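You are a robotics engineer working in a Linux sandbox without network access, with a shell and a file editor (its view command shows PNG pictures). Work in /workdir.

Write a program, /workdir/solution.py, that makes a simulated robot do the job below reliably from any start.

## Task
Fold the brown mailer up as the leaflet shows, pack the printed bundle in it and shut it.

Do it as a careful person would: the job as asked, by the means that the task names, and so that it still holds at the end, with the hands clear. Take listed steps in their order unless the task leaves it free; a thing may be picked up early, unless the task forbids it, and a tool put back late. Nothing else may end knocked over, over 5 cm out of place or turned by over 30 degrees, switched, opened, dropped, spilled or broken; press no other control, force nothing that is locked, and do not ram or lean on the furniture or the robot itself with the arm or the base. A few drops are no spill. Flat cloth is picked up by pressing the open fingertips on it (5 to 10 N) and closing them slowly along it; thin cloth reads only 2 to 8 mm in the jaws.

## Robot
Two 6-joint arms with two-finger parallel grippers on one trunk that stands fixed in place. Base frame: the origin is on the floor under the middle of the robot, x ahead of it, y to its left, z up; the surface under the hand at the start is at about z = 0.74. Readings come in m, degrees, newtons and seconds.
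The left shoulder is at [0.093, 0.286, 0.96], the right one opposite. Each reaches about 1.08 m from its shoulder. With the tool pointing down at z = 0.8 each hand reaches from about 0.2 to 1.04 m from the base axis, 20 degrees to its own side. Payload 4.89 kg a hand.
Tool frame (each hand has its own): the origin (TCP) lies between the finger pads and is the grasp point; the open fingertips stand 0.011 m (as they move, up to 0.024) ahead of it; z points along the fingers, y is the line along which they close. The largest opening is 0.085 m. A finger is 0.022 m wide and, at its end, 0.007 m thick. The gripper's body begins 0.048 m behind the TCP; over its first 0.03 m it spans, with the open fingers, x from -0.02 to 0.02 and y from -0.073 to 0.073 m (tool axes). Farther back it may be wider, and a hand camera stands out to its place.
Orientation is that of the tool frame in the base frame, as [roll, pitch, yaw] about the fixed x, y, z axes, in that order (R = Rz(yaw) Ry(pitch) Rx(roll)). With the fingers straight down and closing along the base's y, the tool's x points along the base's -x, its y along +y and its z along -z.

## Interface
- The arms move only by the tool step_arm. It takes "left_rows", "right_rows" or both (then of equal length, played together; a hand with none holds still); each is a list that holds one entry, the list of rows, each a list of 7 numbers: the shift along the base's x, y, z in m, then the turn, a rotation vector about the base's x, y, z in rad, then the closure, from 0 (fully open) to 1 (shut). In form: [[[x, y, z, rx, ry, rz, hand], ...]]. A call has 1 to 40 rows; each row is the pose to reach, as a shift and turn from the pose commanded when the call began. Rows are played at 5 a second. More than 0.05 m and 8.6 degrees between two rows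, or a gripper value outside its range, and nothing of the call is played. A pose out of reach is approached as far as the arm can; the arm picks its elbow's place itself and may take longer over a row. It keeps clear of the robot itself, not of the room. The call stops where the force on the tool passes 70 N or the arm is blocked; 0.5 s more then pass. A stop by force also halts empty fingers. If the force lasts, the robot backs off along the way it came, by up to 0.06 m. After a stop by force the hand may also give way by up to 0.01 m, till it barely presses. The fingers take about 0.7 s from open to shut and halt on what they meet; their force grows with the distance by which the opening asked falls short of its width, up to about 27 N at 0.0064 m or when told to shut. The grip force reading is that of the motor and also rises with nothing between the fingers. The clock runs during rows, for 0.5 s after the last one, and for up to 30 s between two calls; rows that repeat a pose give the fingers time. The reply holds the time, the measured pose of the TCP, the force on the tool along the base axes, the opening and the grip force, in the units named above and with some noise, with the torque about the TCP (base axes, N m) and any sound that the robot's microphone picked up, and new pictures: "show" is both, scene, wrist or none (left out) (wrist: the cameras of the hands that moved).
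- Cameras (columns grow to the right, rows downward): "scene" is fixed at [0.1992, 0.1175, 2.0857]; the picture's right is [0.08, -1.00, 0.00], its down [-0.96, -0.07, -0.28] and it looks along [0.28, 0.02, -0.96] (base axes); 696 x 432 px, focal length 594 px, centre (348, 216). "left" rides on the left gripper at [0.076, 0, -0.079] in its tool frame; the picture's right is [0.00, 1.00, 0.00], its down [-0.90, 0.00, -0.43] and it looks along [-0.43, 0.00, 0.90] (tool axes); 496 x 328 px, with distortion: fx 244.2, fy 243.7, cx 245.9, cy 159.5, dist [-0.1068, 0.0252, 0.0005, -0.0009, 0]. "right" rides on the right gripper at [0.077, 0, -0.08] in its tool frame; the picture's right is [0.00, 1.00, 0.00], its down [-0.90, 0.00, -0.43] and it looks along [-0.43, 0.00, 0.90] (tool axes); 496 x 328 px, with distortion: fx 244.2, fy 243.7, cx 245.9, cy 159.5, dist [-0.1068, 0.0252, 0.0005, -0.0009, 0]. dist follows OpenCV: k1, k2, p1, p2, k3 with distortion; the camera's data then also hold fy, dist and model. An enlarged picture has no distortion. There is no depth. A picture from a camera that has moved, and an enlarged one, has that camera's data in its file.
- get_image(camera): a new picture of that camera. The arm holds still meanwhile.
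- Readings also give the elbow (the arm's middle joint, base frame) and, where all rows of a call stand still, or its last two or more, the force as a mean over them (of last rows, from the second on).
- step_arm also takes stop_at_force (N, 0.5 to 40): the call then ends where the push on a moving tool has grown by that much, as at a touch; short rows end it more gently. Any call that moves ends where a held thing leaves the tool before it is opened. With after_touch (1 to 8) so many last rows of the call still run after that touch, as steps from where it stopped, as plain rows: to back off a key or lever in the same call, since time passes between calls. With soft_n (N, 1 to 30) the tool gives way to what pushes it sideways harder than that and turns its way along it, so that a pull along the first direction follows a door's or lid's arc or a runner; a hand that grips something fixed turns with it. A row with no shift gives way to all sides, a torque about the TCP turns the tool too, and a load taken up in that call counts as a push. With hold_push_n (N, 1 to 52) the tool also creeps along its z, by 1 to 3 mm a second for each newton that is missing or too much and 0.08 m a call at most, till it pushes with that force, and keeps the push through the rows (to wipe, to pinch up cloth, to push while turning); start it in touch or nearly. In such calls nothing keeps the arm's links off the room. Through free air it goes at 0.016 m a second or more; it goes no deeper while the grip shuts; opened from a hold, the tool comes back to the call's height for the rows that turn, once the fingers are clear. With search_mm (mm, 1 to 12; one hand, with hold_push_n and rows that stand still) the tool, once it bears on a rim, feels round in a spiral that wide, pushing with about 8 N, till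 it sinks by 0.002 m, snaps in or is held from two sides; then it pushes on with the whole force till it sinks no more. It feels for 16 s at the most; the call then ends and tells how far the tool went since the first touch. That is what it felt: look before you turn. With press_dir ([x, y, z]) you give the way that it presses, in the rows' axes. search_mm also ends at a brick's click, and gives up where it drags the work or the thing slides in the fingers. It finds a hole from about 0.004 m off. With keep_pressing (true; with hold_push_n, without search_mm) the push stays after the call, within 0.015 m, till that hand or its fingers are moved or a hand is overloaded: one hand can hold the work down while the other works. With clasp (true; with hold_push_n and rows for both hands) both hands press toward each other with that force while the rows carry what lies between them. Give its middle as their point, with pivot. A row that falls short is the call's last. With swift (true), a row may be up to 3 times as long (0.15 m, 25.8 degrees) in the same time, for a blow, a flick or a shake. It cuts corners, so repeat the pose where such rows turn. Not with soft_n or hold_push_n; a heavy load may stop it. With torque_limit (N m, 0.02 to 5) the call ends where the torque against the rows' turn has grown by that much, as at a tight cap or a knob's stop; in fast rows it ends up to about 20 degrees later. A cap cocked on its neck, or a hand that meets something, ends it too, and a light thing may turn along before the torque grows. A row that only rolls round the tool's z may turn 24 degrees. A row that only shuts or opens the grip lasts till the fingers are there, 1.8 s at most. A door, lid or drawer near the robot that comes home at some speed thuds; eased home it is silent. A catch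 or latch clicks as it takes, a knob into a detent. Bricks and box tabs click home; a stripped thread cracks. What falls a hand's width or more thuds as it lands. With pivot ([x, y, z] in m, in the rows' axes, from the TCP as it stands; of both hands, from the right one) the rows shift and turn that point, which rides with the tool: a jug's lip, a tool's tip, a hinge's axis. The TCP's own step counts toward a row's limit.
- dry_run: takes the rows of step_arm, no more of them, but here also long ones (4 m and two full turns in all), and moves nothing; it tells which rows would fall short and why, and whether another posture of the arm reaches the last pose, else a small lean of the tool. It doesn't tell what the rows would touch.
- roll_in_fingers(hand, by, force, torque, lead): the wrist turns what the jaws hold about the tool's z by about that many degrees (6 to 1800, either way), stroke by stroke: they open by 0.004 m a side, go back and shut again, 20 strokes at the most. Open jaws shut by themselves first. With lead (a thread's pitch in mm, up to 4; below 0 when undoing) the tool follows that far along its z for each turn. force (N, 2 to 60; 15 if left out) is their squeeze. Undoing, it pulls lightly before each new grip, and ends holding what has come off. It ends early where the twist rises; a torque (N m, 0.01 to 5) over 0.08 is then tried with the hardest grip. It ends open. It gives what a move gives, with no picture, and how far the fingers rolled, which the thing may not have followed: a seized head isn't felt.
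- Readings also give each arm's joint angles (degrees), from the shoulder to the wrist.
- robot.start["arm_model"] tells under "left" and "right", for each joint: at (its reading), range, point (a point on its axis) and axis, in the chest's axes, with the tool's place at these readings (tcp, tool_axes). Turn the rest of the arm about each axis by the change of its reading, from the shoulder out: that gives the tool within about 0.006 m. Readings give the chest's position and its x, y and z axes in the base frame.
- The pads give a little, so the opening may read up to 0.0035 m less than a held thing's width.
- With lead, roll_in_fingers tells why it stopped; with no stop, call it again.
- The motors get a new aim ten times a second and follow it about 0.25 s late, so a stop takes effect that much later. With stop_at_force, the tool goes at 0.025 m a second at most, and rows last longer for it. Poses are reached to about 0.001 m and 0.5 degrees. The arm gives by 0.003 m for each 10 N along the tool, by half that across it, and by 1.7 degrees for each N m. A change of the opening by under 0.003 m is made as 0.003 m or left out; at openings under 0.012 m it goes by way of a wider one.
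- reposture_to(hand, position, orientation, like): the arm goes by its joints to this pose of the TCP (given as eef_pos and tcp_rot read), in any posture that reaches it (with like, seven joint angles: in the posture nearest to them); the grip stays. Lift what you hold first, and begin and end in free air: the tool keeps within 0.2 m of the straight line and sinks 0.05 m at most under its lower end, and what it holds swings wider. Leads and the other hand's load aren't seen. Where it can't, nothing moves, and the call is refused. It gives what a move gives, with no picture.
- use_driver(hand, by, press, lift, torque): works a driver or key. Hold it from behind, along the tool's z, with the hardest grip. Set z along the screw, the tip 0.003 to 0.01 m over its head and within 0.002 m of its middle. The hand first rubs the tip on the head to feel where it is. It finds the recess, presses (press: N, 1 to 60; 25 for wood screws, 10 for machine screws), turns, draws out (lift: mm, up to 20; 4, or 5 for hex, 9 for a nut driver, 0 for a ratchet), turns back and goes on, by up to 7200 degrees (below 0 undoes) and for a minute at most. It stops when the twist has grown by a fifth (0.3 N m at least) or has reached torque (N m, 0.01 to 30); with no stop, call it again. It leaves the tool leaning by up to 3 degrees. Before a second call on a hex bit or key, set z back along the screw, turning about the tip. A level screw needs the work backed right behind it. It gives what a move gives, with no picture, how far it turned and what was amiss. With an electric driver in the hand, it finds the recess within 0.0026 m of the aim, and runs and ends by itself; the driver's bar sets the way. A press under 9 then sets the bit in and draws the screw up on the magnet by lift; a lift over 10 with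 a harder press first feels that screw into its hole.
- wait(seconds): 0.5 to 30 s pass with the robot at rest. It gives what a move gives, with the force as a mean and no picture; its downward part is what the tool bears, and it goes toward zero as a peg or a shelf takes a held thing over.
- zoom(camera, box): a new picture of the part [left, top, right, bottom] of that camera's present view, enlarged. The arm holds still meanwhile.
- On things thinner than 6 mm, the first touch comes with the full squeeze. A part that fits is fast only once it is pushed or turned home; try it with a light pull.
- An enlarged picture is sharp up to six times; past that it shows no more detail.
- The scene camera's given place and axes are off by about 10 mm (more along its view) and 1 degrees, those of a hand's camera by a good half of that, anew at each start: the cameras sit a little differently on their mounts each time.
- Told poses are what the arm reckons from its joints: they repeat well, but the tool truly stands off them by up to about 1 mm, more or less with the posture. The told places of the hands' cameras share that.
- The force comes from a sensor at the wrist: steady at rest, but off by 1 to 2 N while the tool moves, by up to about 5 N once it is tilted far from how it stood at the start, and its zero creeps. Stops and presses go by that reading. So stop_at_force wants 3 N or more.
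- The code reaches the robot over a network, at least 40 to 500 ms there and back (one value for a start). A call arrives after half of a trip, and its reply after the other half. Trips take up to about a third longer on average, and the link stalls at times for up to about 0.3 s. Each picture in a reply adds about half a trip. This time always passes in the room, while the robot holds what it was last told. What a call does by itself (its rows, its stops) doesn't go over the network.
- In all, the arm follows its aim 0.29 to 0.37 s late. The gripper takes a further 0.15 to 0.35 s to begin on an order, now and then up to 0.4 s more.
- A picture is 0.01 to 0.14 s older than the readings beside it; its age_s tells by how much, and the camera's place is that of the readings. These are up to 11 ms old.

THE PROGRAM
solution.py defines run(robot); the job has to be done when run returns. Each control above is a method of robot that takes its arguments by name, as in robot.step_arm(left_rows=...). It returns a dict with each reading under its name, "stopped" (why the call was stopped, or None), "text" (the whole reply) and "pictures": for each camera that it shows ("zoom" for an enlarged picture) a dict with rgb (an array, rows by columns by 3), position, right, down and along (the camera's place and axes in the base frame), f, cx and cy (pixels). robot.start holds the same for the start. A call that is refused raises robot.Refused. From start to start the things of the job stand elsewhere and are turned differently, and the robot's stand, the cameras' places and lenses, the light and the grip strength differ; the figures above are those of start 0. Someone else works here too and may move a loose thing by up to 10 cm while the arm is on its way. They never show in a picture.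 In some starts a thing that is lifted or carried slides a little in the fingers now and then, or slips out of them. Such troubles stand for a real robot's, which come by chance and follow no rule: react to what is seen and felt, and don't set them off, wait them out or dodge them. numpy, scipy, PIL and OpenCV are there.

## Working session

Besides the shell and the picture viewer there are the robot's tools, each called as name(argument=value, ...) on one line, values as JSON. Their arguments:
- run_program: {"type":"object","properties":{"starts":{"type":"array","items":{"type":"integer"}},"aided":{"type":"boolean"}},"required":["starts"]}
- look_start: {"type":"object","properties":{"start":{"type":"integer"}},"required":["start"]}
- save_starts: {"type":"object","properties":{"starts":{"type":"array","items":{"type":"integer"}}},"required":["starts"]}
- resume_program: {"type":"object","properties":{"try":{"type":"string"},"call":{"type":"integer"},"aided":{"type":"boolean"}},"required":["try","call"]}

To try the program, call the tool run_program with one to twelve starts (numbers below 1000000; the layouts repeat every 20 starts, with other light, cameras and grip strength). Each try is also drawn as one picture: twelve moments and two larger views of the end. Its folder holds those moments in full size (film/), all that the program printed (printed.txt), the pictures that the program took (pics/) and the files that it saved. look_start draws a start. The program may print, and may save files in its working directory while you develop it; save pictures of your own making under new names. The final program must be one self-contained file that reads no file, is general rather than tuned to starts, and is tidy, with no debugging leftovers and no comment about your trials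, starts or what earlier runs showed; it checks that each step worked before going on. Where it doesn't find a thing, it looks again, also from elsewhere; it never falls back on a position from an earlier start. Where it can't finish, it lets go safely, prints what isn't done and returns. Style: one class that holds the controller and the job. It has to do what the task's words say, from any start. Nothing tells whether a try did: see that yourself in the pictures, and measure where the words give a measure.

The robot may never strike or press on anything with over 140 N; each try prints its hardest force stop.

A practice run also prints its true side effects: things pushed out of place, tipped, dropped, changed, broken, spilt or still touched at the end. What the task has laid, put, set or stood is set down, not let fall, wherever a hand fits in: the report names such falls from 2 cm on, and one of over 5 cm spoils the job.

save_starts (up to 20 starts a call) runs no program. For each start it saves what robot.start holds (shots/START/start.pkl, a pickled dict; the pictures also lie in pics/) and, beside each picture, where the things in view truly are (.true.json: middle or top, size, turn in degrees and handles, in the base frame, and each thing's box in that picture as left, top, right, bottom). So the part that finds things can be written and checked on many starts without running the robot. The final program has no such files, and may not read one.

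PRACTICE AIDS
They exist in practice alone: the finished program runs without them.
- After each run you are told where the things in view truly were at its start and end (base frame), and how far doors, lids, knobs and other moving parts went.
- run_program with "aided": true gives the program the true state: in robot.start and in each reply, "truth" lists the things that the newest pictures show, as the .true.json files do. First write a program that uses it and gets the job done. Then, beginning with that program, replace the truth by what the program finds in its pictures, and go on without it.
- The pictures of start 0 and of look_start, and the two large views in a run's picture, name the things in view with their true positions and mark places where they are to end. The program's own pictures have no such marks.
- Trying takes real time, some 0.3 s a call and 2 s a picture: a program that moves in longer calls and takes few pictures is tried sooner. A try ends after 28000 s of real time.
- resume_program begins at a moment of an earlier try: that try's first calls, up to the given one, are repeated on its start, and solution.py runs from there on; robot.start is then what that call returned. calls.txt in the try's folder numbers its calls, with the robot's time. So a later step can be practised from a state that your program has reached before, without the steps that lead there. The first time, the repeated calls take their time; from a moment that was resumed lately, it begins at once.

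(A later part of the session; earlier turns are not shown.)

```bash
cd /workdir && ls dev runs | head -100 && cat dev/lib.py
```

```text
dev:
a.png
e1.py
e2.py
e3.py
fake.py
geom.py
lib.py
m0.png
m1.png
m2.png
m3.png
mk.sh
mont.py
pics.py
st.py
t.py
vis.py

runs:
002_start0
003_start4
004_start4
005_start4
006_start4
007_start4
008_start4
009_start4
010_start4
011_start4
012_start4
013_start4
014_start4
015_start4
016_start4
017_start4
018_start4
019_start4
020_start4
021_start4
022_start4
023_start4
024_start4
025_start4
026_start4
027_start4
028_start4
029_start4
030_start4
031_start4
032_start4
033_start4
034_start4
035_start4
036_start4
037_start4
038_start4
039_start4
040_start4
041_start4
import numpy as np, cv2, json, time, re
from scipy.spatial.transform import Rotation as Rot, Slerp
np.set_printoptions(precision=1, suppress=True, linewidth=160)
V = lambda *a: np.array(a, float)
def unit(v): v=np.asarray(v,float); return v/np.linalg.norm(v)
def Rz(a): return Rot.from_euler('z',a,degrees=True)
def Rx(a): return Rot.from_euler('x',a,degrees=True)
def Ry(a): return Rot.from_euler('y',a,degrees=True)
DOWN = Rot.from_euler('xyz',[180,0,180],degrees=True)
# tool in the mailer's frame: fingers down, closing along x, camera toward -y (the front)
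BASE = Rz(90)*DOWN
def tool(spin=0, lean_x=0, lean_y=0):
    "spin about vertical, then the wrist leans toward +x / +y by these degrees"
    return Rx(-lean_y)*Ry(lean_x)*Rz(spin)*BASE
def tipz(w):
    s=(w/2-5.0)/57.0
    return 24.0-57.0*(1-np.sqrt(1-s*s))
class Lib:
    only='FW BW L TF LLW RLW LFE LBE RFE RBE LOW LWT LIW ROW RWT RIW'
    def __init__(s, robot):
        s.robot=robot; s.r=robot.start; s.cmd={}; s.n=0
        for h in ('left','right'): s.sync(h); 
        s.o=V(0,0,740); s.R=Rz(-90); s.truth={}; s.last={}; s.note(s.r); s.hist={}; s.mem={}; s.m=1
        if STATE:
            s.n=STATE['n']; s.o=V(*STATE['o']); s.R=Rz(STATE['yaw']); s.mem=STATE.get('mem',{})
            for h,(p,q,w) in STATE['cmd'].items(): s.cmd[h]=(V(*p),Rot.from_quat(q),w)
    def snap(s):
        s.hist[s.n]=dict(n=s.n,o=s.o.tolist(),yaw=float(s.R.as_euler('xyz',degrees=True)[2]),mem=s.mem,cmd={h:(p.tolist(),R.as_quat().tolist(),float(w)) for h,(p,R,w) in s.cmd.items()})
        json.dump(s.hist,open('hist.json','w'))
    def note(s,r):
        if 'left_eef_pos' in r: s.r=r
        for l in r.get('text','').splitlines():
            if not re.match(r'(t:|taken|chest|stopped|stops so|truth|(left|right)_|(left|right) joints allow)',l) and 'times as' not in l: print('   *',l[:160])
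        t=r.get('truth')
        if t:
            if isinstance(t,dict): t=t['things']
            s.last={x['name'].replace('brown mailer ',''):x for x in t}
            s.truth.update(s.last)
        return r
    def meas(s,h):
        return V(*s.r[h+'_eef_pos'])*1000, Rot.from_euler('xyz',s.r[h+'_tcp_rot'],degrees=True)
    def sync(s,h):
        p,R=s.meas(h); w=s.cmd[h][2] if h in s.cmd else (min(85,s.r[h+'_width']*1000) if s.r[h+'_width']>0.002 else 0)
        s.cmd[h]=(p,R,w)
    def frame_truth(s):
        T=s.truth; c=V(*T['brown mailer']['centre'])*1000; yaw=T['brown mailer']['yaw']
        A=[];B=[]
        for n,q in {'left outer wall':(-127.2,0),'right outer wall':(127.2,0),'brown mailer':(0,0),'back wall':(0,51.3),'front wall':(0,-51.3)}.items():
            if n in s.last: A.append(q); B.append(V(*s.last[n].get('pivot',s.last[n]['centre']))[:2]*1000)
        if len(A)>=3:
            A=np.array(A);B=np.array(B); a=A-A.mean(0); b=B-B.mean(0)
            yaw=np.degrees(np.arctan2((a[:,0]*b[:,1]-a[:,1]*b[:,0]).sum(),(a*b).sum()))
            c[:2]=B.mean(0)-Rz(yaw).apply([*A.mean(0),0])[:2]
        s.o=V(c[0],c[1],740); s.R=Rz(yaw)
        print('frame',s.o,round(yaw,2)); s.snap()
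    def P(s,p,R,w,off=(0,0,0)):
        "base pose of the TCP whose fingertip (plus off, tool axes) is at p of the mailer's frame"
        if s.m<0:
            p=V(-p[0],p[1],p[2]); off=V(off[0],-off[1],off[2]); R=Rot.from_matrix(np.diag([-1,1,1])@R.as_matrix()@np.diag([1,-1,1]))
        Rb=s.R*R
        return (s.o+s.R.apply(p)-Rb.apply(V(0,0,tipz(w))+V(*off)),Rb,w)
    def tip(s,h,off=(0,0,0)):
        h=s.H(h); p,R=s.meas(h)
        return s.R.inv().apply(p+R.apply(V(0,0,tipz(s.r[h+'_width']*1000))+V(*off))-s.o)*V(s.m,1,1)
    def H(s,h): return h if s.m>0 else {'left':'right','right':'left'}[h]
    def force(s,h): return s.R.inv().apply(s.r[s.H(h)+'_contact_force'])*V(s.m,1,1)
    def go(s,left=None,right=None,step=30,turn=8,rest=0,show='none',**kw):
        if s.m<0: left,right=right,left
        paths={h:([p] if isinstance(p,tuple) else list(p)) for h,p in (('left',left),('right',right)) if p is not None}
        n=max(len(p) for p in paths.values())
        for h,p in paths.items(): paths[h]=[s.cmd[h]]+p+[p[-1]]*(n-len(p))
        rows={h:[] for h in paths}
        for i in range(n):
            k=1
            for h,p in paths.items():
                a,b=p[i],p[i+1]
                k=max(k,int(np.ceil(max(np.linalg.norm(b[0]-a[0])/step,np.degrees((b[1]*a[1].inv()).magnitude())/turn)-1e-6)))
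            for h,p in paths.items():
                a,b=p[i],p[i+1]; rv=(b[1]*a[1].inv()).as_rotvec()
                for j in range(1,k+1):
                    t=j/k; rows[h].append((a[0]+(b[0]-a[0])*t,Rot.from_rotvec(rv*t)*a[1],a[2]+(b[2]-a[2])*t))
        for h in rows: rows[h]+= [rows[h][-1]]*rest
        s.heard=[]; goal=dict(s.cmd)
        while len(next(iter(rows.values()))):
            args={}; last=len(next(iter(rows.values())))<=40
            for h in rows:
                p0,R0,_=s.cmd[h]
                args[h+'_rows']=[[[*map(float,(p-p0)/1000),*map(float,(R*R0.inv()).as_rotvec()),float(np.clip(1-w/85,0,1))] for p,R,w in rows[h][:40]]]
            r=s.note(s.robot.step_arm(show=show if last else 'none',**args,**kw)); s.n+=1
            s.heard+=re.findall(r'heard: (.*)',r['text'])
            short=[f'{k}: {v}' for k,v in r.items() if 'out of reach' in k]
            if short: raise RuntimeError(f'call {s.n}: {short}')
            if r['stopped'] and 'left the tool' in r['stopped']:
                k=int(re.search(r'row (\d+)',r['stopped']).group(1))-1; print('  (let go in row',k+1,')')
                for h in s.cmd: s.sync(h)
                n=len(next(iter(rows.values())))-k
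                rows={h:rows[h][k:] if h in rows else [goal[h]]*n for h in s.cmd}
                for h in rows:
                    p,R,_=s.cmd[h]; q,Q,w=rows[h][0]; rows[h]=[((p+q)/2,Rot.from_rotvec((Q*R.inv()).as_rotvec()/2)*R,w)]+rows[h]
                s.snap(); continue
            for h in rows: s.cmd[h]=rows[h][:40][-1]; rows[h]=rows[h][40:]
            if r['stopped'] or 'hold_push_n' in kw:
                for h in (s.cmd if r['stopped'] else rows): s.sync(h)
                if r['stopped']: print('  stopped:',r['stopped']); s.snap(); break
            s.snap()
        return r
    def st(s,tag='',hands='lr'):
        f=lambda v:','.join(f'{x:.0f}' for x in v)
        print(f"[{s.n}] {tag}", *[f"{h[0].upper()} {f(s.tip(h))} F {f(s.force(h))} w{s.r[s.H(h)+'_width']*1000:.0f} e{np.linalg.norm(s.meas(s.H(h))[0]-s.cmd[s.H(h)][0]):.0f} |" for h in ('left','right') if h[0] in hands],s.angs())
    def angs(s):
        m=s.last.get('brown mailer')
        t='' if not m else 'box '+','.join(f'{x:.0f}' for x in s.R.inv().apply(V(*m['centre'])*1000-s.o))+f" y{m['yaw']:.0f} t{m['tilt']} "
        A={''.join(w[0] for w in k.split()).upper():v['now'] for k,v in s.last.items() if 'now' in v}
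        return t+' '.join(f'{k}={A[k]:.0f}' for k in s.only.split() if k in A and abs(A[k])>=.5)
    def ang(s,look=True):
        if look: s.note(s.robot.get_image(camera='scene')); s.n+=1
        m=s.last.get('brown mailer')
        print('     ',m and (s.R.inv().apply(V(*m['centre'])*1000-s.o),m['yaw'],m['tilt']),{''.join(w[0] for w in k.split()).upper():v['now'] for k,v in s.last.items() if 'now' in v})
    def wait(s,t): s.note(s.robot.wait(seconds=t)); s.n+=1; s.snap()
    def zoom(s,p=(0,0,0),half=200,cam='scene'):
        c=s.cam if hasattr(s,'cam') else s.robot.start['pictures'].get('scene')
        if c is None: c=s.robot.get_image(camera='scene')['pictures']['scene']; s.n+=1
        s.cam=c
        d=(s.o+s.R.apply(p))/1000-c['position']; z=d@c['along']
        u=c['cx']+c['f']*(d@c['right'])/z; v=c['cy']+c['f']*(d@c['down'])/z; a=c['f']*half/1000/z
        s.note(s.robot.zoom(camera='scene',box=[int(max(0,u-a)),int(max(0,v-a*.62)),int(min(696,u+a)),int(min(432,v+a*.62))])); s.n+=1; s.snap()
    def press(s,p,R,w,depth):
        "pose that sets the lowest corner of the fingertips on p, depth below the card's top"
        x=R.apply([1,0,0]); k=-np.sign(x[2]) if abs(x[2])>.05 else 0
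        return s.P((p[0],p[1],3-depth),R,w,off=(11*k,0,0))
    def drag(s,x,y,yaw):
        L,R=tool(0,-15),tool(0,15)
        both=lambda d: dict(left=s.press((-150,20),L,0,d),right=s.press((150,20),R,0,d))
        s.go(**both(-70)); s.go(**both(-6)); s.go(**both(2),step=4,rest=1); s.st('down')
        o0,R0=s.o.copy(),s.R; rv=(Rz(yaw)*R0.inv()).as_rotvec(); P={'left':[],'right':[]}
        for t in np.linspace(0,1,6)[1:]:
            s.o=o0+(V(x,y,740)-o0)*t; s.R=Rot.from_rotvec(rv*t)*R0
            for h,p in both(2).items(): P[h].append(p)
        s.go(**P,step=8,turn=2); s.st('dragged')
        s.go(**both(-60)); s.frame_truth()
    def lifter(s,side,hinge,X=0,W=60,flip=False):
        "pose maker: the leading corners of two fingers, given in the flap's frame (d outward from the crease, z up)"
        Q=Rz(side)
        def f(d,z,lean=0,skew=0,roll=0):
            R=Rz(np.degrees(skew/(W+7)))*Ry(-np.degrees(roll/(W+7)))*tool(180 if flip else 0,0,-lean)
            return s.P(Q.apply([X,-hinge-d,z]),Q*R,W,off=(11 if flip else -11,0,0))
        return f

    def touch(s,p,R,d,w=0):
        "pose whose fingertips' outermost point along d lies on p"
        k=np.clip(R.inv().apply(unit(d))[:2]*8,-1,1)
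        return s.P(p,R,w,off=(11*k[0],(w/2+7)*k[1],0))
```

```bash
cd /workdir && cat dev/st.py && cat dev/mk.sh && cat dev/e2.py dev/e3.py
```

```text
def cs(a): a=np.radians(a); return np.cos(a),np.sin(a)
class Job(Lib):
    def hold(s,h,p,R,newtons,w=0):
        s.go(**{h:s.press(p,R,w,-8)}); s.go(**{h:s.press(p,R,w,newtons/3)},step=4)
    def pry(s,h,f,E,push,lift,holder=None):
        "walk two fingertips under the edge at E; returns the edge's distance and the table's height"
        s.go(**{h:f(E+9,5,0,6)},step=15)
        s.go(**{h:f(E+9,-1.5,0,6)},step=3); z=s.tip(h)[2]
        z0=z+.1
        s.go(**{h:[f(E+9,z0+.6,0,6),f(E+6,z0,0,6),f(E+3-push/3,z0,0,6)]},step=3)
        a,b=f(E+9,z0,0,6)[0],f(E+8,z0,0,6)[0]
        E=E+9-(s.meas(s.H(h))[0]-a)@(b-a)-3; s.st(f'edge {E:.1f} z {z:.1f}',h[0])
        i=push/3
        s.go(**{h:f(E+3-i,z0,0,6)},**(holder or {}))
        s.go(**{h:f(E+3-i,z0+lift/2,0,6,lift)},rest=1); s.st('A up')
        s.go(**{h:[f(E-i+.8,z0+lift/2,0,0,lift),f(E+3-i,z0+lift/2,0,-6,lift),f(E+3-i,z0+1,0,-6,0),f(E-i,z0+1.5)]}); s.st('both',h[0])
        return E,z0
    def front(s,top=150,dwell=15):
        L=tool(-90,0,35); f=s.lifter(0,51.3)
        s.go(left=s.press((0,8),L,0,-15),right=f(62,60,0,6))
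        s.hold('left',(0,8),L,30)
        E,z0=s.pry('right',f,53.1,10,6,dict(left=s.press((0,2),L,0,10)))
        def edge(a,h,l,i=4): c,n=cs(a); lc,ls=cs(l); return f((E-i)*c-h*ls,z0+(E-i)*n-h*lc,l)
        def face(a,l,r=41): c,n=cs(a); return f(r*c+1.5*n,1.5+r*n-1.5*c,l)
        s.go(right=[edge(*k) for k in ((14,6,8),(22,6,15),(32,8,15),(45,10,15),(60,12,15))],step=6); s.st('60','r')
        s.go(right=[face(a,10) for a in np.linspace(75,top,8)],left=s.press((0,4),L,0,10),step=8); s.wait(dwell); s.st('top')
        s.go(right=[face(a,10) for a in np.linspace(top,65,6)]+[f(40,80)],left=s.press((0,6),L,0,8),step=15); s.st('off','')
        s.go(left=s.press((0,8),L,0,-80))
    def crack(s,a=85):
        def pinch(g,a,w,r=16,X=50,dz=0):
            gc,gs=cs(g); c,n=cs(a+g); return s.P((X,51.3-102.6*gc-r*c,1.5+102.6*gs+r*n+dz),Rx(90-a-g)*tool(90,15),w)
        H=tool(-90,-20,35); hp=(-45,70)
        s.go(right=[pinch(0,a,30,90)],left=s.press(hp,H,0,-70))
        s.go(right=pinch(0,a,30)); s.hold('left',hp,H,28)
        s.go(right=pinch(0,a,0),rest=2); s.st('pinched','r')
        s.go(right=[pinch(g,a-g*.2,0) for g in np.linspace(0,78,8)[1:]],step=12,turn=6); s.st('cracked','r')
        s.go(right=[pinch(g,a-g*.2,0) for g in (65,52,38)],step=12,turn=6)
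        s.go(left=[s.press(hp,H,0,-10),s.P((-110,130,170),tool(-120,-15,30),0)])
        s.go(right=[pinch(g,a-g*.2,0) for g in (28,19,9,0)]+[pinch(0,a,0,dz=-2)],step=12,turn=6,left=s.P((-60,190,230),tool(-145,0,20),0)); s.st('down','r')
        s.go(left=[s.P((0,270,200),tool(-163,0,15),0),s.P((70,265,110),tool(-163,0,20),0),s.under(20,22),s.under(28,25)])
        s.go(right=[pinch(0,a,30),pinch(0,a,30),pinch(0,a,30)]); s.go(right=pinch(0,a,30,90)); s.st('free','l')
    def under(s,a,l,r=177,X=70):
        c,n=cs(a); return s.touch((X,51.3+r*c+1.5*n,1.5+r*n-1.5*c),tool(-163,0,l),(0,-1,0))
    def back(s,top=149,dwell=15):
        H=tool(-90,55); hp=(150,-10)
        s.go(right=[s.P((130,-50,120),tool(0,20),0),s.P((160,-10,90),tool(-90,40),0),s.press(hp,H,0,-30)])
        s.hold('right',hp,H,34)
        s.go(left=[s.under(a,l) for a,l in ((40,27),(55,30),(70,32))],step=20); s.st('70','l')
        s.go(left=[s.under(80,32,150),s.under(85,30,100),s.under(85,30,41)],step=20); s.st('85','l')
        lean=lambda a:np.clip(115-a,10,55)
        s.go(left=[s.under(a,lean(a),41) for a in np.linspace(95,top,6)],step=8); s.st('top'); s.wait(dwell); s.st('top','l')
        s.go(left=[s.under(a,lean(a),41) for a in np.linspace(top,72,6)]+[s.P((70,110,40),tool(-163,0,40),0)],step=12); s.st('off','')
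        s.go(left=[s.P((70,150,230),tool(-163,0,20),0),s.P((-60,120,260),tool(-90),0),s.P((-120,0,200),tool(0,-20),0)],right=[s.press(hp,H,0,-70),s.P((190,-10,130),tool(0,10),0)])
    def ear(s,back,top=165,dwell=10):
        k=-1 if back else 1
        def at(e,r=30,gap=0,z=22):
            c,n=cs(e); u=V(c,k*n,0); d=V(-n,k*c,0)
            R=tool(90,np.interp(e,(60,160),(28,5)),-np.interp(e,(60,160),(20,30))) if back else tool()
            ax=-R.apply([0,0,1]); up=ax/ax[2]*(46-z); up[2]=0
            t=np.clip(up@d/4,0,1)
            sup=abs(R.apply([1,0,0])@d)*11+abs(R.apply([0,1,0])@d)*7
            return s.P(V(123.9,-51.3*k,z)+u*r-d*(1.5+sup+gap)-up*t,R,0)
        s.go(right=[at(-20,32,6,110)] if not back else [s.P((215,30,90),tool(90,20,-10),0),s.P((205,75,45),tool(90,28,-20),0)]); s.go(right=at(-20,32,6))
        s.go(right=[at(e) for e in np.linspace(0,90,7)],step=10); s.st('90','r')
        s.go(right=[at(e) for e in np.linspace(105,top,5)],step=10); s.wait(dwell); s.st('top','r')
        s.go(right=[at(e) for e in np.linspace(top,75,6)]+[at(75,30,8),at(75,30,8,100)],step=15); s.st('off','')
    def floor_hold(s,n=28,x=-10):
        H=tool(0,-22); s.go(left=s.press((x,0),H,0,-90)); s.hold('left',(x,0),H,n)
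    def floor_free(s,x=-10):
        s.go(left=[s.press((x,0),tool(0,-22),0,-90),s.P((-170,-10,130),tool(0,-10),0)])
    def side_up(s):
        f=s.lifter(90,183.6,flip=True)
        s.go(right=[s.P((230,-10,110),tool(0),60),f(62,70,0,6)])
        E,z0=s.pry('right',f,52.4,8,6)
        def edge(a,h,l,i=3.5): c,n=cs(a); lc,ls=cs(l); return f((E-i)*c-h*ls,z0+(E-i)*n-h*lc,l)
        s.go(right=[edge(*k) for k in ((14,6,8),(22,6,15),(32,8,22),(45,12,32),(52,20,45))],step=6); s.st('52','r')
        def arc(a,r,l): c,n=cs(a); return f(r*c-56.4,1.5+r*n,l)
        s.go(right=[arc(*k) for k in ((14,76,50),(25,72,50),(45,70,48),(70,70,45))],step=8); s.st('70','r')
        s.go(right=[arc(50,70,48),arc(25,72,50),arc(15,120,45),arc(30,160,20)],step=15); s.st('off','')
    def side_roll(s):
        def arc(a,r,l): c,n=cs(a); return s.touch((127.2+r*c,0,1.5+r*n),tool(0,l),(-1,0,0))
        s.go(right=[arc(28,160,15),arc(14,125,30),arc(22,85,35)])
        s.go(right=[arc(40,85,33),arc(60,85,28),arc(80,85,20)],step=12,show='wrist'); s.st('80','r')
        def roll(p,sl,w=None):
            c,n=cs(p); hc,hn=cs(p/2); x=127.2-6.7*hn-sl*n-1.5*-c; z=54.6+6.7*hc+sl*c+1.5*n
            if p<90: x+=7
            w=128.9-x if w is None else w
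            return s.P((x+w/2,0,z),tool(),w)
        s.go(right=[roll(*k) for k in ((20,30,20),(45,33,35),(70,35,50),(95,35,50),(115,35,42),(130,35),(145,35))],step=8); s.st('145','r')
        s.seat()
    def seat(s):
        def inner(x,z,w,l): return s.P((x,0,z),tool(0,l),w,off=(0,-w/2*np.sign(tool().apply([0,1,0])[0]),0))
        s.go(right=[inner(*k) for k in ((100,20,32,-2),(108,16,24,-4))],step=5); s.st('165','r')
        s.go(right=[inner(*k) for k in ((115,15,18,-6),(119,14,15,-6),(124,14,15,-6))],step=3,rest=1); s.st('in','r')
        s.go(right=inner(124,5,15,-6),step=3,rest=1); s.st('down','r')
        s.go(right=[inner(115,5,20,-4),inner(108,8,32,0)],step=8); s.st('open','r')
        s.go(right=[inner(108,70,32,0),s.P((123.9,0,70),tool(),0)],rest=2); s.st('up','r')
        s.go(right=s.P((123.9,0,48),tool(),0),step=5,rest=2); s.st('press','r')
        s.go(right=s.P((123.9,0,90),tool(),0)); s.st('off','r')
    def nudge(s):
        R=tool(0,15)
        s.go(right=[s.P((90,-90,130),R,0),s.P((90,-85,42),R,0)])
        s.go(right=s.P((90,-60,42),R,0),step=6,rest=1); s.st('front','r')
        s.go(right=[s.P((90,-85,42),R,0),s.P((130,-85,130),R,0),s.P((200,0,230),R,0),s.P((170,125,230),R,0),s.P((80,125,180),R,0)])
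        s.go(right=s.P((80,52,180),R,0),step=10,rest=1); s.st('back','r')
        s.go(right=[s.P((80,110,180),R,0),s.P((170,110,230),R,0),s.P((220,0,200),R,0)]); s.st('off','')
    def pack(s,roll=10,yb=-2):
        b=s.truth['printed bundle']; c=s.R.inv().apply(V(*b['centre'])*1000-s.o); yaw=s.R.as_euler('xyz',degrees=True)[2]
        G=tool((b['yaw']-yaw+90+5)%180-5)
        s.go(right=[s.P((200,-10,170),tool(45),70),s.P((c[0],c[1],120),G,70),s.P((c[0],c[1],60),G,70)],show='wrist')
        s.go(right=s.P((c[0],c[1],26),G,70),step=12); s.go(right=s.P((c[0],c[1],26),G,40)); s.go(right=(*s.cmd['right'][:2],0),rest=2); s.st('grip','r')
        w=s.r['right_width']*1000
        def at(p,R): return (s.P(p,R,w)[0],s.R*R,0)
        s.go(right=at((c[0],c[1],130),G),step=15); s.st('lifted','r')
        R=tool(90,0,-roll); z=3+20*cs(roll)[0]+22*cs(roll)[1]
        s.go(right=[at((160,-30,130),tool(90)),at((0,-20,120),R),at((0,yb,85),R)],step=20,show='wrist'); s.st('over','r')
        s.go(right=at((0,yb,z+5),R),step=8); s.go(right=at((0,yb,z-1),R),step=3,rest=1); s.st('down','r')
        p,Q,_=s.cmd['right']; s.go(right=(p,Q,w+8),rest=3); s.st('open','r')
        s.go(right=[s.P((0,yb-8,70),R,w+8),s.P((0,yb-30,130),R,w+8)],step=12,show='wrist'); s.st('out','r')
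        print(s.R.inv().apply(V(*s.truth['printed bundle']['centre'])*1000-s.o),s.truth['printed bundle']['yaw'])
    def pack_hold(s,n=28,x=0):
        H=tool(0,-22,-25); s.go(left=[s.P((-150,-50,150),H,0),s.press((x,-15),H,0,-90)]); s.go(left=s.press((x,-15),H,0,-52)); s.go(left=s.press((x,-15),H,0,-43+n/3),step=4)
    def pack_free(s,x=0):
        H=tool(0,-22,-25); s.go(left=[s.press((x,-25),H,0,-100),s.P((-200,-70,170),tool(0,-15),0)])
    def wing(s,tops=(150,),dwell=3):
        def at(e,r=31,gap=0,u=42):
            c,n=cs(e); d=V(-n,-c,0)
            return s.touch(V(116.1,52,54.6+u)+V(c,-n,0)*r-d*(1.5+gap),tool(0,45,np.interp(e,(0,140),(12,-12))),d)
        s.go(right=[s.P((230,0,150),tool(0,30),0),s.P((200,90,130),tool(0,45,12),0),at(0,31,12)],show='wrist')
        s.go(right=[at(e) for e in np.linspace(0,45,4)],step=8); s.st('45','r')
        s.go(right=[at(e) for e in np.linspace(60,90,3)],step=8); s.st('90','r')
        for top in tops:
            s.go(right=[at(e) for e in np.linspace(105,top,4)],step=8); s.wait(dwell); s.st('top','r')
            s.go(right=[at(e) for e in np.linspace(top,65,6)],step=12); s.st('off','')
        s.go(right=[at(65,31,30),s.P((230,-20,170),tool(0,25),0)])
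    def tuck(s,a1=60,top=150,X=50):
        def pinch(a,w,r=14): c,n=cs(a); return s.P((X,52-r*n,154.3+r*c),tool(90,0,-a),w)
        s.go(right=[s.P((150,0,240),tool(60),30),pinch(0,30,70)],show='wrist'); s.go(right=pinch(0,30),step=15); s.go(right=pinch(0,0),rest=2); s.st('pinch','r')
        s.go(right=[pinch(a,0) for a in np.linspace(0,a1/2,4)],turn=6); s.st('half','r')
        s.go(right=[pinch(a,0) for a in np.linspace(a1/2,a1,4)],turn=6); s.st('bent','r')
        s.go(right=[pinch(a,0) for a in np.linspace(a1,a1/2,4)]); s.st('back','r')
        s.go(right=pinch(a1/2,30),rest=2); s.go(right=pinch(a1/2,30,75)); s.st('free','r')
        a0=s.truth['brown mailer tuck flap'.replace('brown mailer ','')]['now']
        def edge(a,up=0): c,n=cs(a); return s.P((X,52-46.4*n,154.3+46.4*c+1.5*n+up),tool(0,15),0,off=(0,0,0))
        s.go(right=[edge(a0,40),edge(a0,6)])
        s.go(right=[edge(a) for a in np.linspace(a0,60,4)],step=5); s.st('60','r')
        s.go(right=[edge(a) for a in np.linspace(70,90,3)],step=6); s.st('90','r')
        def face(a,r=40): c,n=cs(a); return s.touch((X,52-r*n+1.5*c,154.3+r*c+1.5*n),tool(0,15,-np.interp(a,(90,150),(0,25))),(0,-c,-n))
        s.go(right=[face(a) for a in np.linspace(105,top,5)],step=6); s.wait(3); s.st('top','r')
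        s.go(right=[face(a) for a in np.linspace(top,60,7)]+[s.P((X,0,220),tool(0,15),0)],step=12); s.st('off','')
    def shut(s,XA=-40,XB=12):
        A=tool(0,-35); B=tool(0,35,-12)
        def top(b,d=0): c,n=cs(b); return s.touch((XA,52-99.7*c,54.6+99.7*n+1.5-d),A,(0,0,-1))
        def on(b,a,r=33,gap=0):
            c,n=cs(b); dc,dn=cs(b-a); N=V(0,dn,dc)
            return s.touch(V(XB,52-99.7*c-r*dc,54.6+99.7*n+r*dn)+N*(1.5+gap),B,(0,1,-.3))
        s.go(left=[s.P((-170,0,210),tool(0,-25),0),top(90,-25)],right=s.P((90,-110,130),B,0))
        s.go(left=top(90,2),step=5); s.st('top','l')
        for b,d in ((84,3),(78,3),(70,3),(62,2),(54,2),(46,1),(38,1)): s.go(left=top(b,d),step=6); s.st(str(b),'l')
        s.go(right=on(38,80,33,15),show='wrist')
        s.go(right=[on(38,90),on(38,101),on(38,112)],step=5); s.st('in')
        for b,r in ((32,33),(27,32),(21,27)): s.go(left=top(b,1),right=on(b,112,r),step=5); s.st(str(b))
        s.go(right=[on(21,100,27,12),s.P((60,-90,110),B,0)],step=8); s.st('free','l')
        for b,d in ((14,1),(7,1),(0,0),(0,4)): s.go(left=top(b,d),step=6,rest=1); s.st(str(b),'l')
        s.go(left=top(0,-80),show='both'); s.wait(5); s.st('end','')
#!/bin/bash
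# mk.sh eX.py [run call]
cd /workdir
if [ -n "$2" ]; then python3 -c "
import json,glob
d=glob.glob('runs/$2_*')[0]; f=glob.glob(d+'/**/hist.json',recursive=True)[0]
print('STATE=',json.load(open(f))['$3'])" > solution.py; else echo "STATE=None" > solution.py; fi
cat dev/lib.py dev/st.py dev/$1 >> solution.py
python3 -m py_compile solution.py
def run(robot):
    s=Job(robot); s.only='FW BW L TF LLW RLW'
    s.pack_free(-40); s.frame_truth(); s.shut()
def run(robot):
    s=Job(robot); s.frame_truth()
    s.drag(390,220,-90)
    s.front(); s.frame_truth()
    s.crack(); s.frame_truth()
    s.back(); s.frame_truth()
    s.floor_hold(); s.ear(False); s.ear(True)
    s.zoom((0,0,60))
```

```bash
cd /workdir && ls runs/041_start4 runs/041_start4/pics runs/041_start4/film && cat runs/041_start4/printed.txt && tail -30 runs/041_start4/calls.txt | cut -c1-200
```

```text
runs/041_start4:
calls.txt
film
film.png
hist.json
pics
printed.txt
solution.py

runs/041_start4/film:
00_476s.png
01_476s.png
02_501s.png
03_501s.png
04_501s.png
05_501s.png
06_516s.png
07_516s.png
08_516s.png
09_516s.png
10_522s.png
11_522s.png

runs/041_start4/pics:
240_right.json
240_right.png
251_left.json
251_left.png
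251_scene.json
251_scene.png
frame [471.7 253.4 740. ] -87.5
[186] top L -34,52,158 F 0,2,7 w0 e1 | box 0,0,1 y-88 t0 FW=90 BW=89 L=-1 TF=88 LLW=87 RLW=83
[187] 84 L -34,42,157 F -0,3,8 w0 e1 | box 0,0,1 y-88 t0 FW=90 BW=90 L=3 TF=89 LLW=87 RLW=83
[188] 78 L -34,32,155 F -1,3,9 w0 e1 | box 0,0,1 y-88 t0 FW=90 BW=91 L=7 TF=88 LLW=87 RLW=83
[189] 70 L -34,19,152 F -1,4,11 w0 e2 | box 0,0,1 y-88 t0 FW=90 BW=92 L=14 TF=87 LLW=87 RLW=83
[190] 62 L -34,6,148 F -0,3,12 w0 e2 | box 0,0,1 y-88 t0 FW=90 BW=92 L=22 TF=87 LLW=87 RLW=83
[191] 54 L -34,-6,141 F -1,0,14 w0 e3 | box 0,0,1 y-88 t0 FW=90 BW=92 L=30 TF=85 LLW=87 RLW=83
[192] 46 L -34,-18,133 F -1,-1,13 w0 e2 | box 0,0,1 y-88 t0 FW=90 BW=91 L=39 TF=85 LLW=87 RLW=86
[193] 38 L -34,-27,121 F -1,-0,10 w0 e1 | box 1,2,1 y-88 t0 FW=90 BW=91 L=48 TF=84 LLW=88 RLW=88
[195] in L -33,-27,121 F 0,2,7 w0 e1 | R 7,-49,85 F 1,-2,1 w0 e1 | box 1,3,1 y-88 t0 FW=90 BW=91 L=49 TF=108 LLW=88 RLW=88
[196] 32 L -33,-31,114 F 2,6,10 w0 e2 | R 6,-52,76 F 1,-0,2 w0 e1 | box 1,4,2 y-88 t0 FW=90 BW=92 L=54 TF=107 LLW=88 RLW=88
[197] 27 L -33,-33,113 F 4,9,30 w0 e9 | R 7,-52,69 F 2,-1,2 w0 e1 | box -0,4,2 y-88 t1 FW=90 BW=92 L=54 TF=110 LLW=88 RLW=88
[198] 21 L -33,-33,112 F 6,14,56 w0 e19 | R 7,-54,64 F 2,-1,2 w0 e2 | box -0,4,2 y-88 t1 FW=90 BW=92 L=54 TF=108 LLW=88 RLW=88
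[199] free L -34,-33,112 F 6,13,60 w0 e19 | box -0,4,2 y-88 t1 FW=90 BW=92 L=54 TF=84 LLW=88 RLW=88
  stopped: stopped in row 3 (left hand): the force on the tool passed its limit at 74 N (the readings are from after the stop); the commanded pose is now the measured one
[200] 14 L -36,-32,114 F -2,1,9 w0 e0 | box -1,3,1 y-88 t0 FW=90 BW=91 L=54 TF=84 LLW=88 RLW=88
  stopped: stopped in row 6 (left hand): the force on the tool passed its limit at 82 N (the readings are from after the stop); the commanded pose is now the measured one
[201] 7 L -37,-32,114 F -4,-0,9 w0 e0 | box -3,3,1 y-88 t0 FW=90 BW=91 L=54 TF=83 LLW=88 RLW=88
  stopped: stopped in row 6 (left hand): the force on the tool passed its limit at 83 N (the readings are from after the stop); the commanded pose is now the measured one
[202] 0 L -38,-31,114 F -1,3,9 w0 e0 | box -3,4,1 y-89 t0 FW=90 BW=91 L=54 TF=83 LLW=88 RLW=88
  stopped: stopped in row 6 (left hand): the force on the tool passed its limit at 79 N (the readings are from after the stop); the commanded pose is now the measured one
[203] 0 L -39,-30,114 F -2,2,9 w0 e0 | box -5,5,1 y-89 t0 FW=90 BW=91 L=54 TF=83 LLW=88 RLW=88
[205] end box -5,5,1 y-89 t0 FW=90 L=31 TF=83 LLW=87 RLW=83
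176 459.5 s step_arm
177 460.9 s step_arm
178 464.6 s step_arm
179 467.0 s step_arm
180 468.9 s step_arm
181 472.0 s step_arm
182 475.6 s wait
183 479.2 s step_arm
184 481.8 s step_arm
185 485.6 s step_arm
186 487.6 s step_arm
187 488.7 s step_arm
188 489.9 s step_arm
189 491.2 s step_arm
190 492.6 s step_arm
191 493.9 s step_arm
192 495.2 s step_arm
193 496.6 s step_arm
194 498.1 s step_arm
195 500.8 s step_arm
196 502.1 s step_arm
197 503.6 s step_arm
198 505.0 s step_arm
199 509.0 s step_arm
200 510.1 s step_arm
201 511.8 s step_arm
202 513.5 s step_arm
203 515.2 s step_arm
204 516.4 s step_arm
205 522.1 s wait
```

View /workdir/start0/pics/000_scene.png

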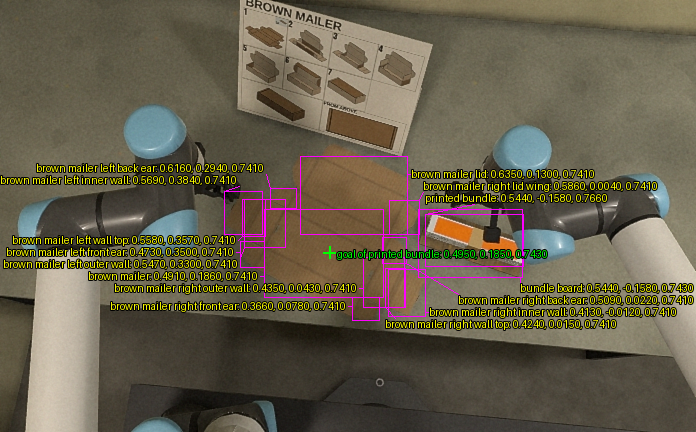

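```bash
cd /workdir && cat dev/pics.py && python3 dev/pics.py 041 'pics/*' 2 1.6
```

```text
import sys,glob,cv2,numpy as np,os
# usage: pics.py [run] pattern [cols] [scale] [first] [count]
runs=sorted(glob.glob('/workdir/runs/*'),key=os.path.getmtime)
a=sys.argv[1:]
d=runs[-1] if a[0]=='-' else glob.glob(f'/workdir/runs/{a[0]}_*')[0]
fs=sorted([f for p in a[1].split(',') for f in glob.glob(f'{d}/{p}.png') if not os.path.basename(f).startswith('000_')])
cols=int(a[2]) if len(a)>2 else 2; sc=float(a[3]) if len(a)>3 else 1
if len(a)>4: fs=fs[int(a[4]):]
if len(a)>5: fs=fs[:int(a[5])]
W,H=int(696*sc),int(432*sc); ims=[]
for f in fs:
    im=cv2.imread(f); k=min(W/im.shape[1],H/im.shape[0]); im=cv2.resize(im,None,fx=k,fy=k,interpolation=cv2.INTER_AREA)[:H,:W]
    g=min(2.0,125/max(im.mean(),1)); im=np.clip(im*g,0,255).astype('uint8')
    t=np.zeros((H,W,3),'uint8'); t[:im.shape[0],:im.shape[1]]=im
    cv2.putText(t,os.path.basename(f)[:-4],(4,14),0,.45,(0,255,255),1); ims.append(t)
while len(ims)%cols: ims.append(np.zeros((H,W,3),'uint8'))
cv2.imwrite('/workdir/dev/a.png',np.vstack([np.hstack(ims[i:i+cols]) for i in range(0,len(ims),cols)]))
print(d,len(fs))
/workdir/runs/041_start4 3
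```

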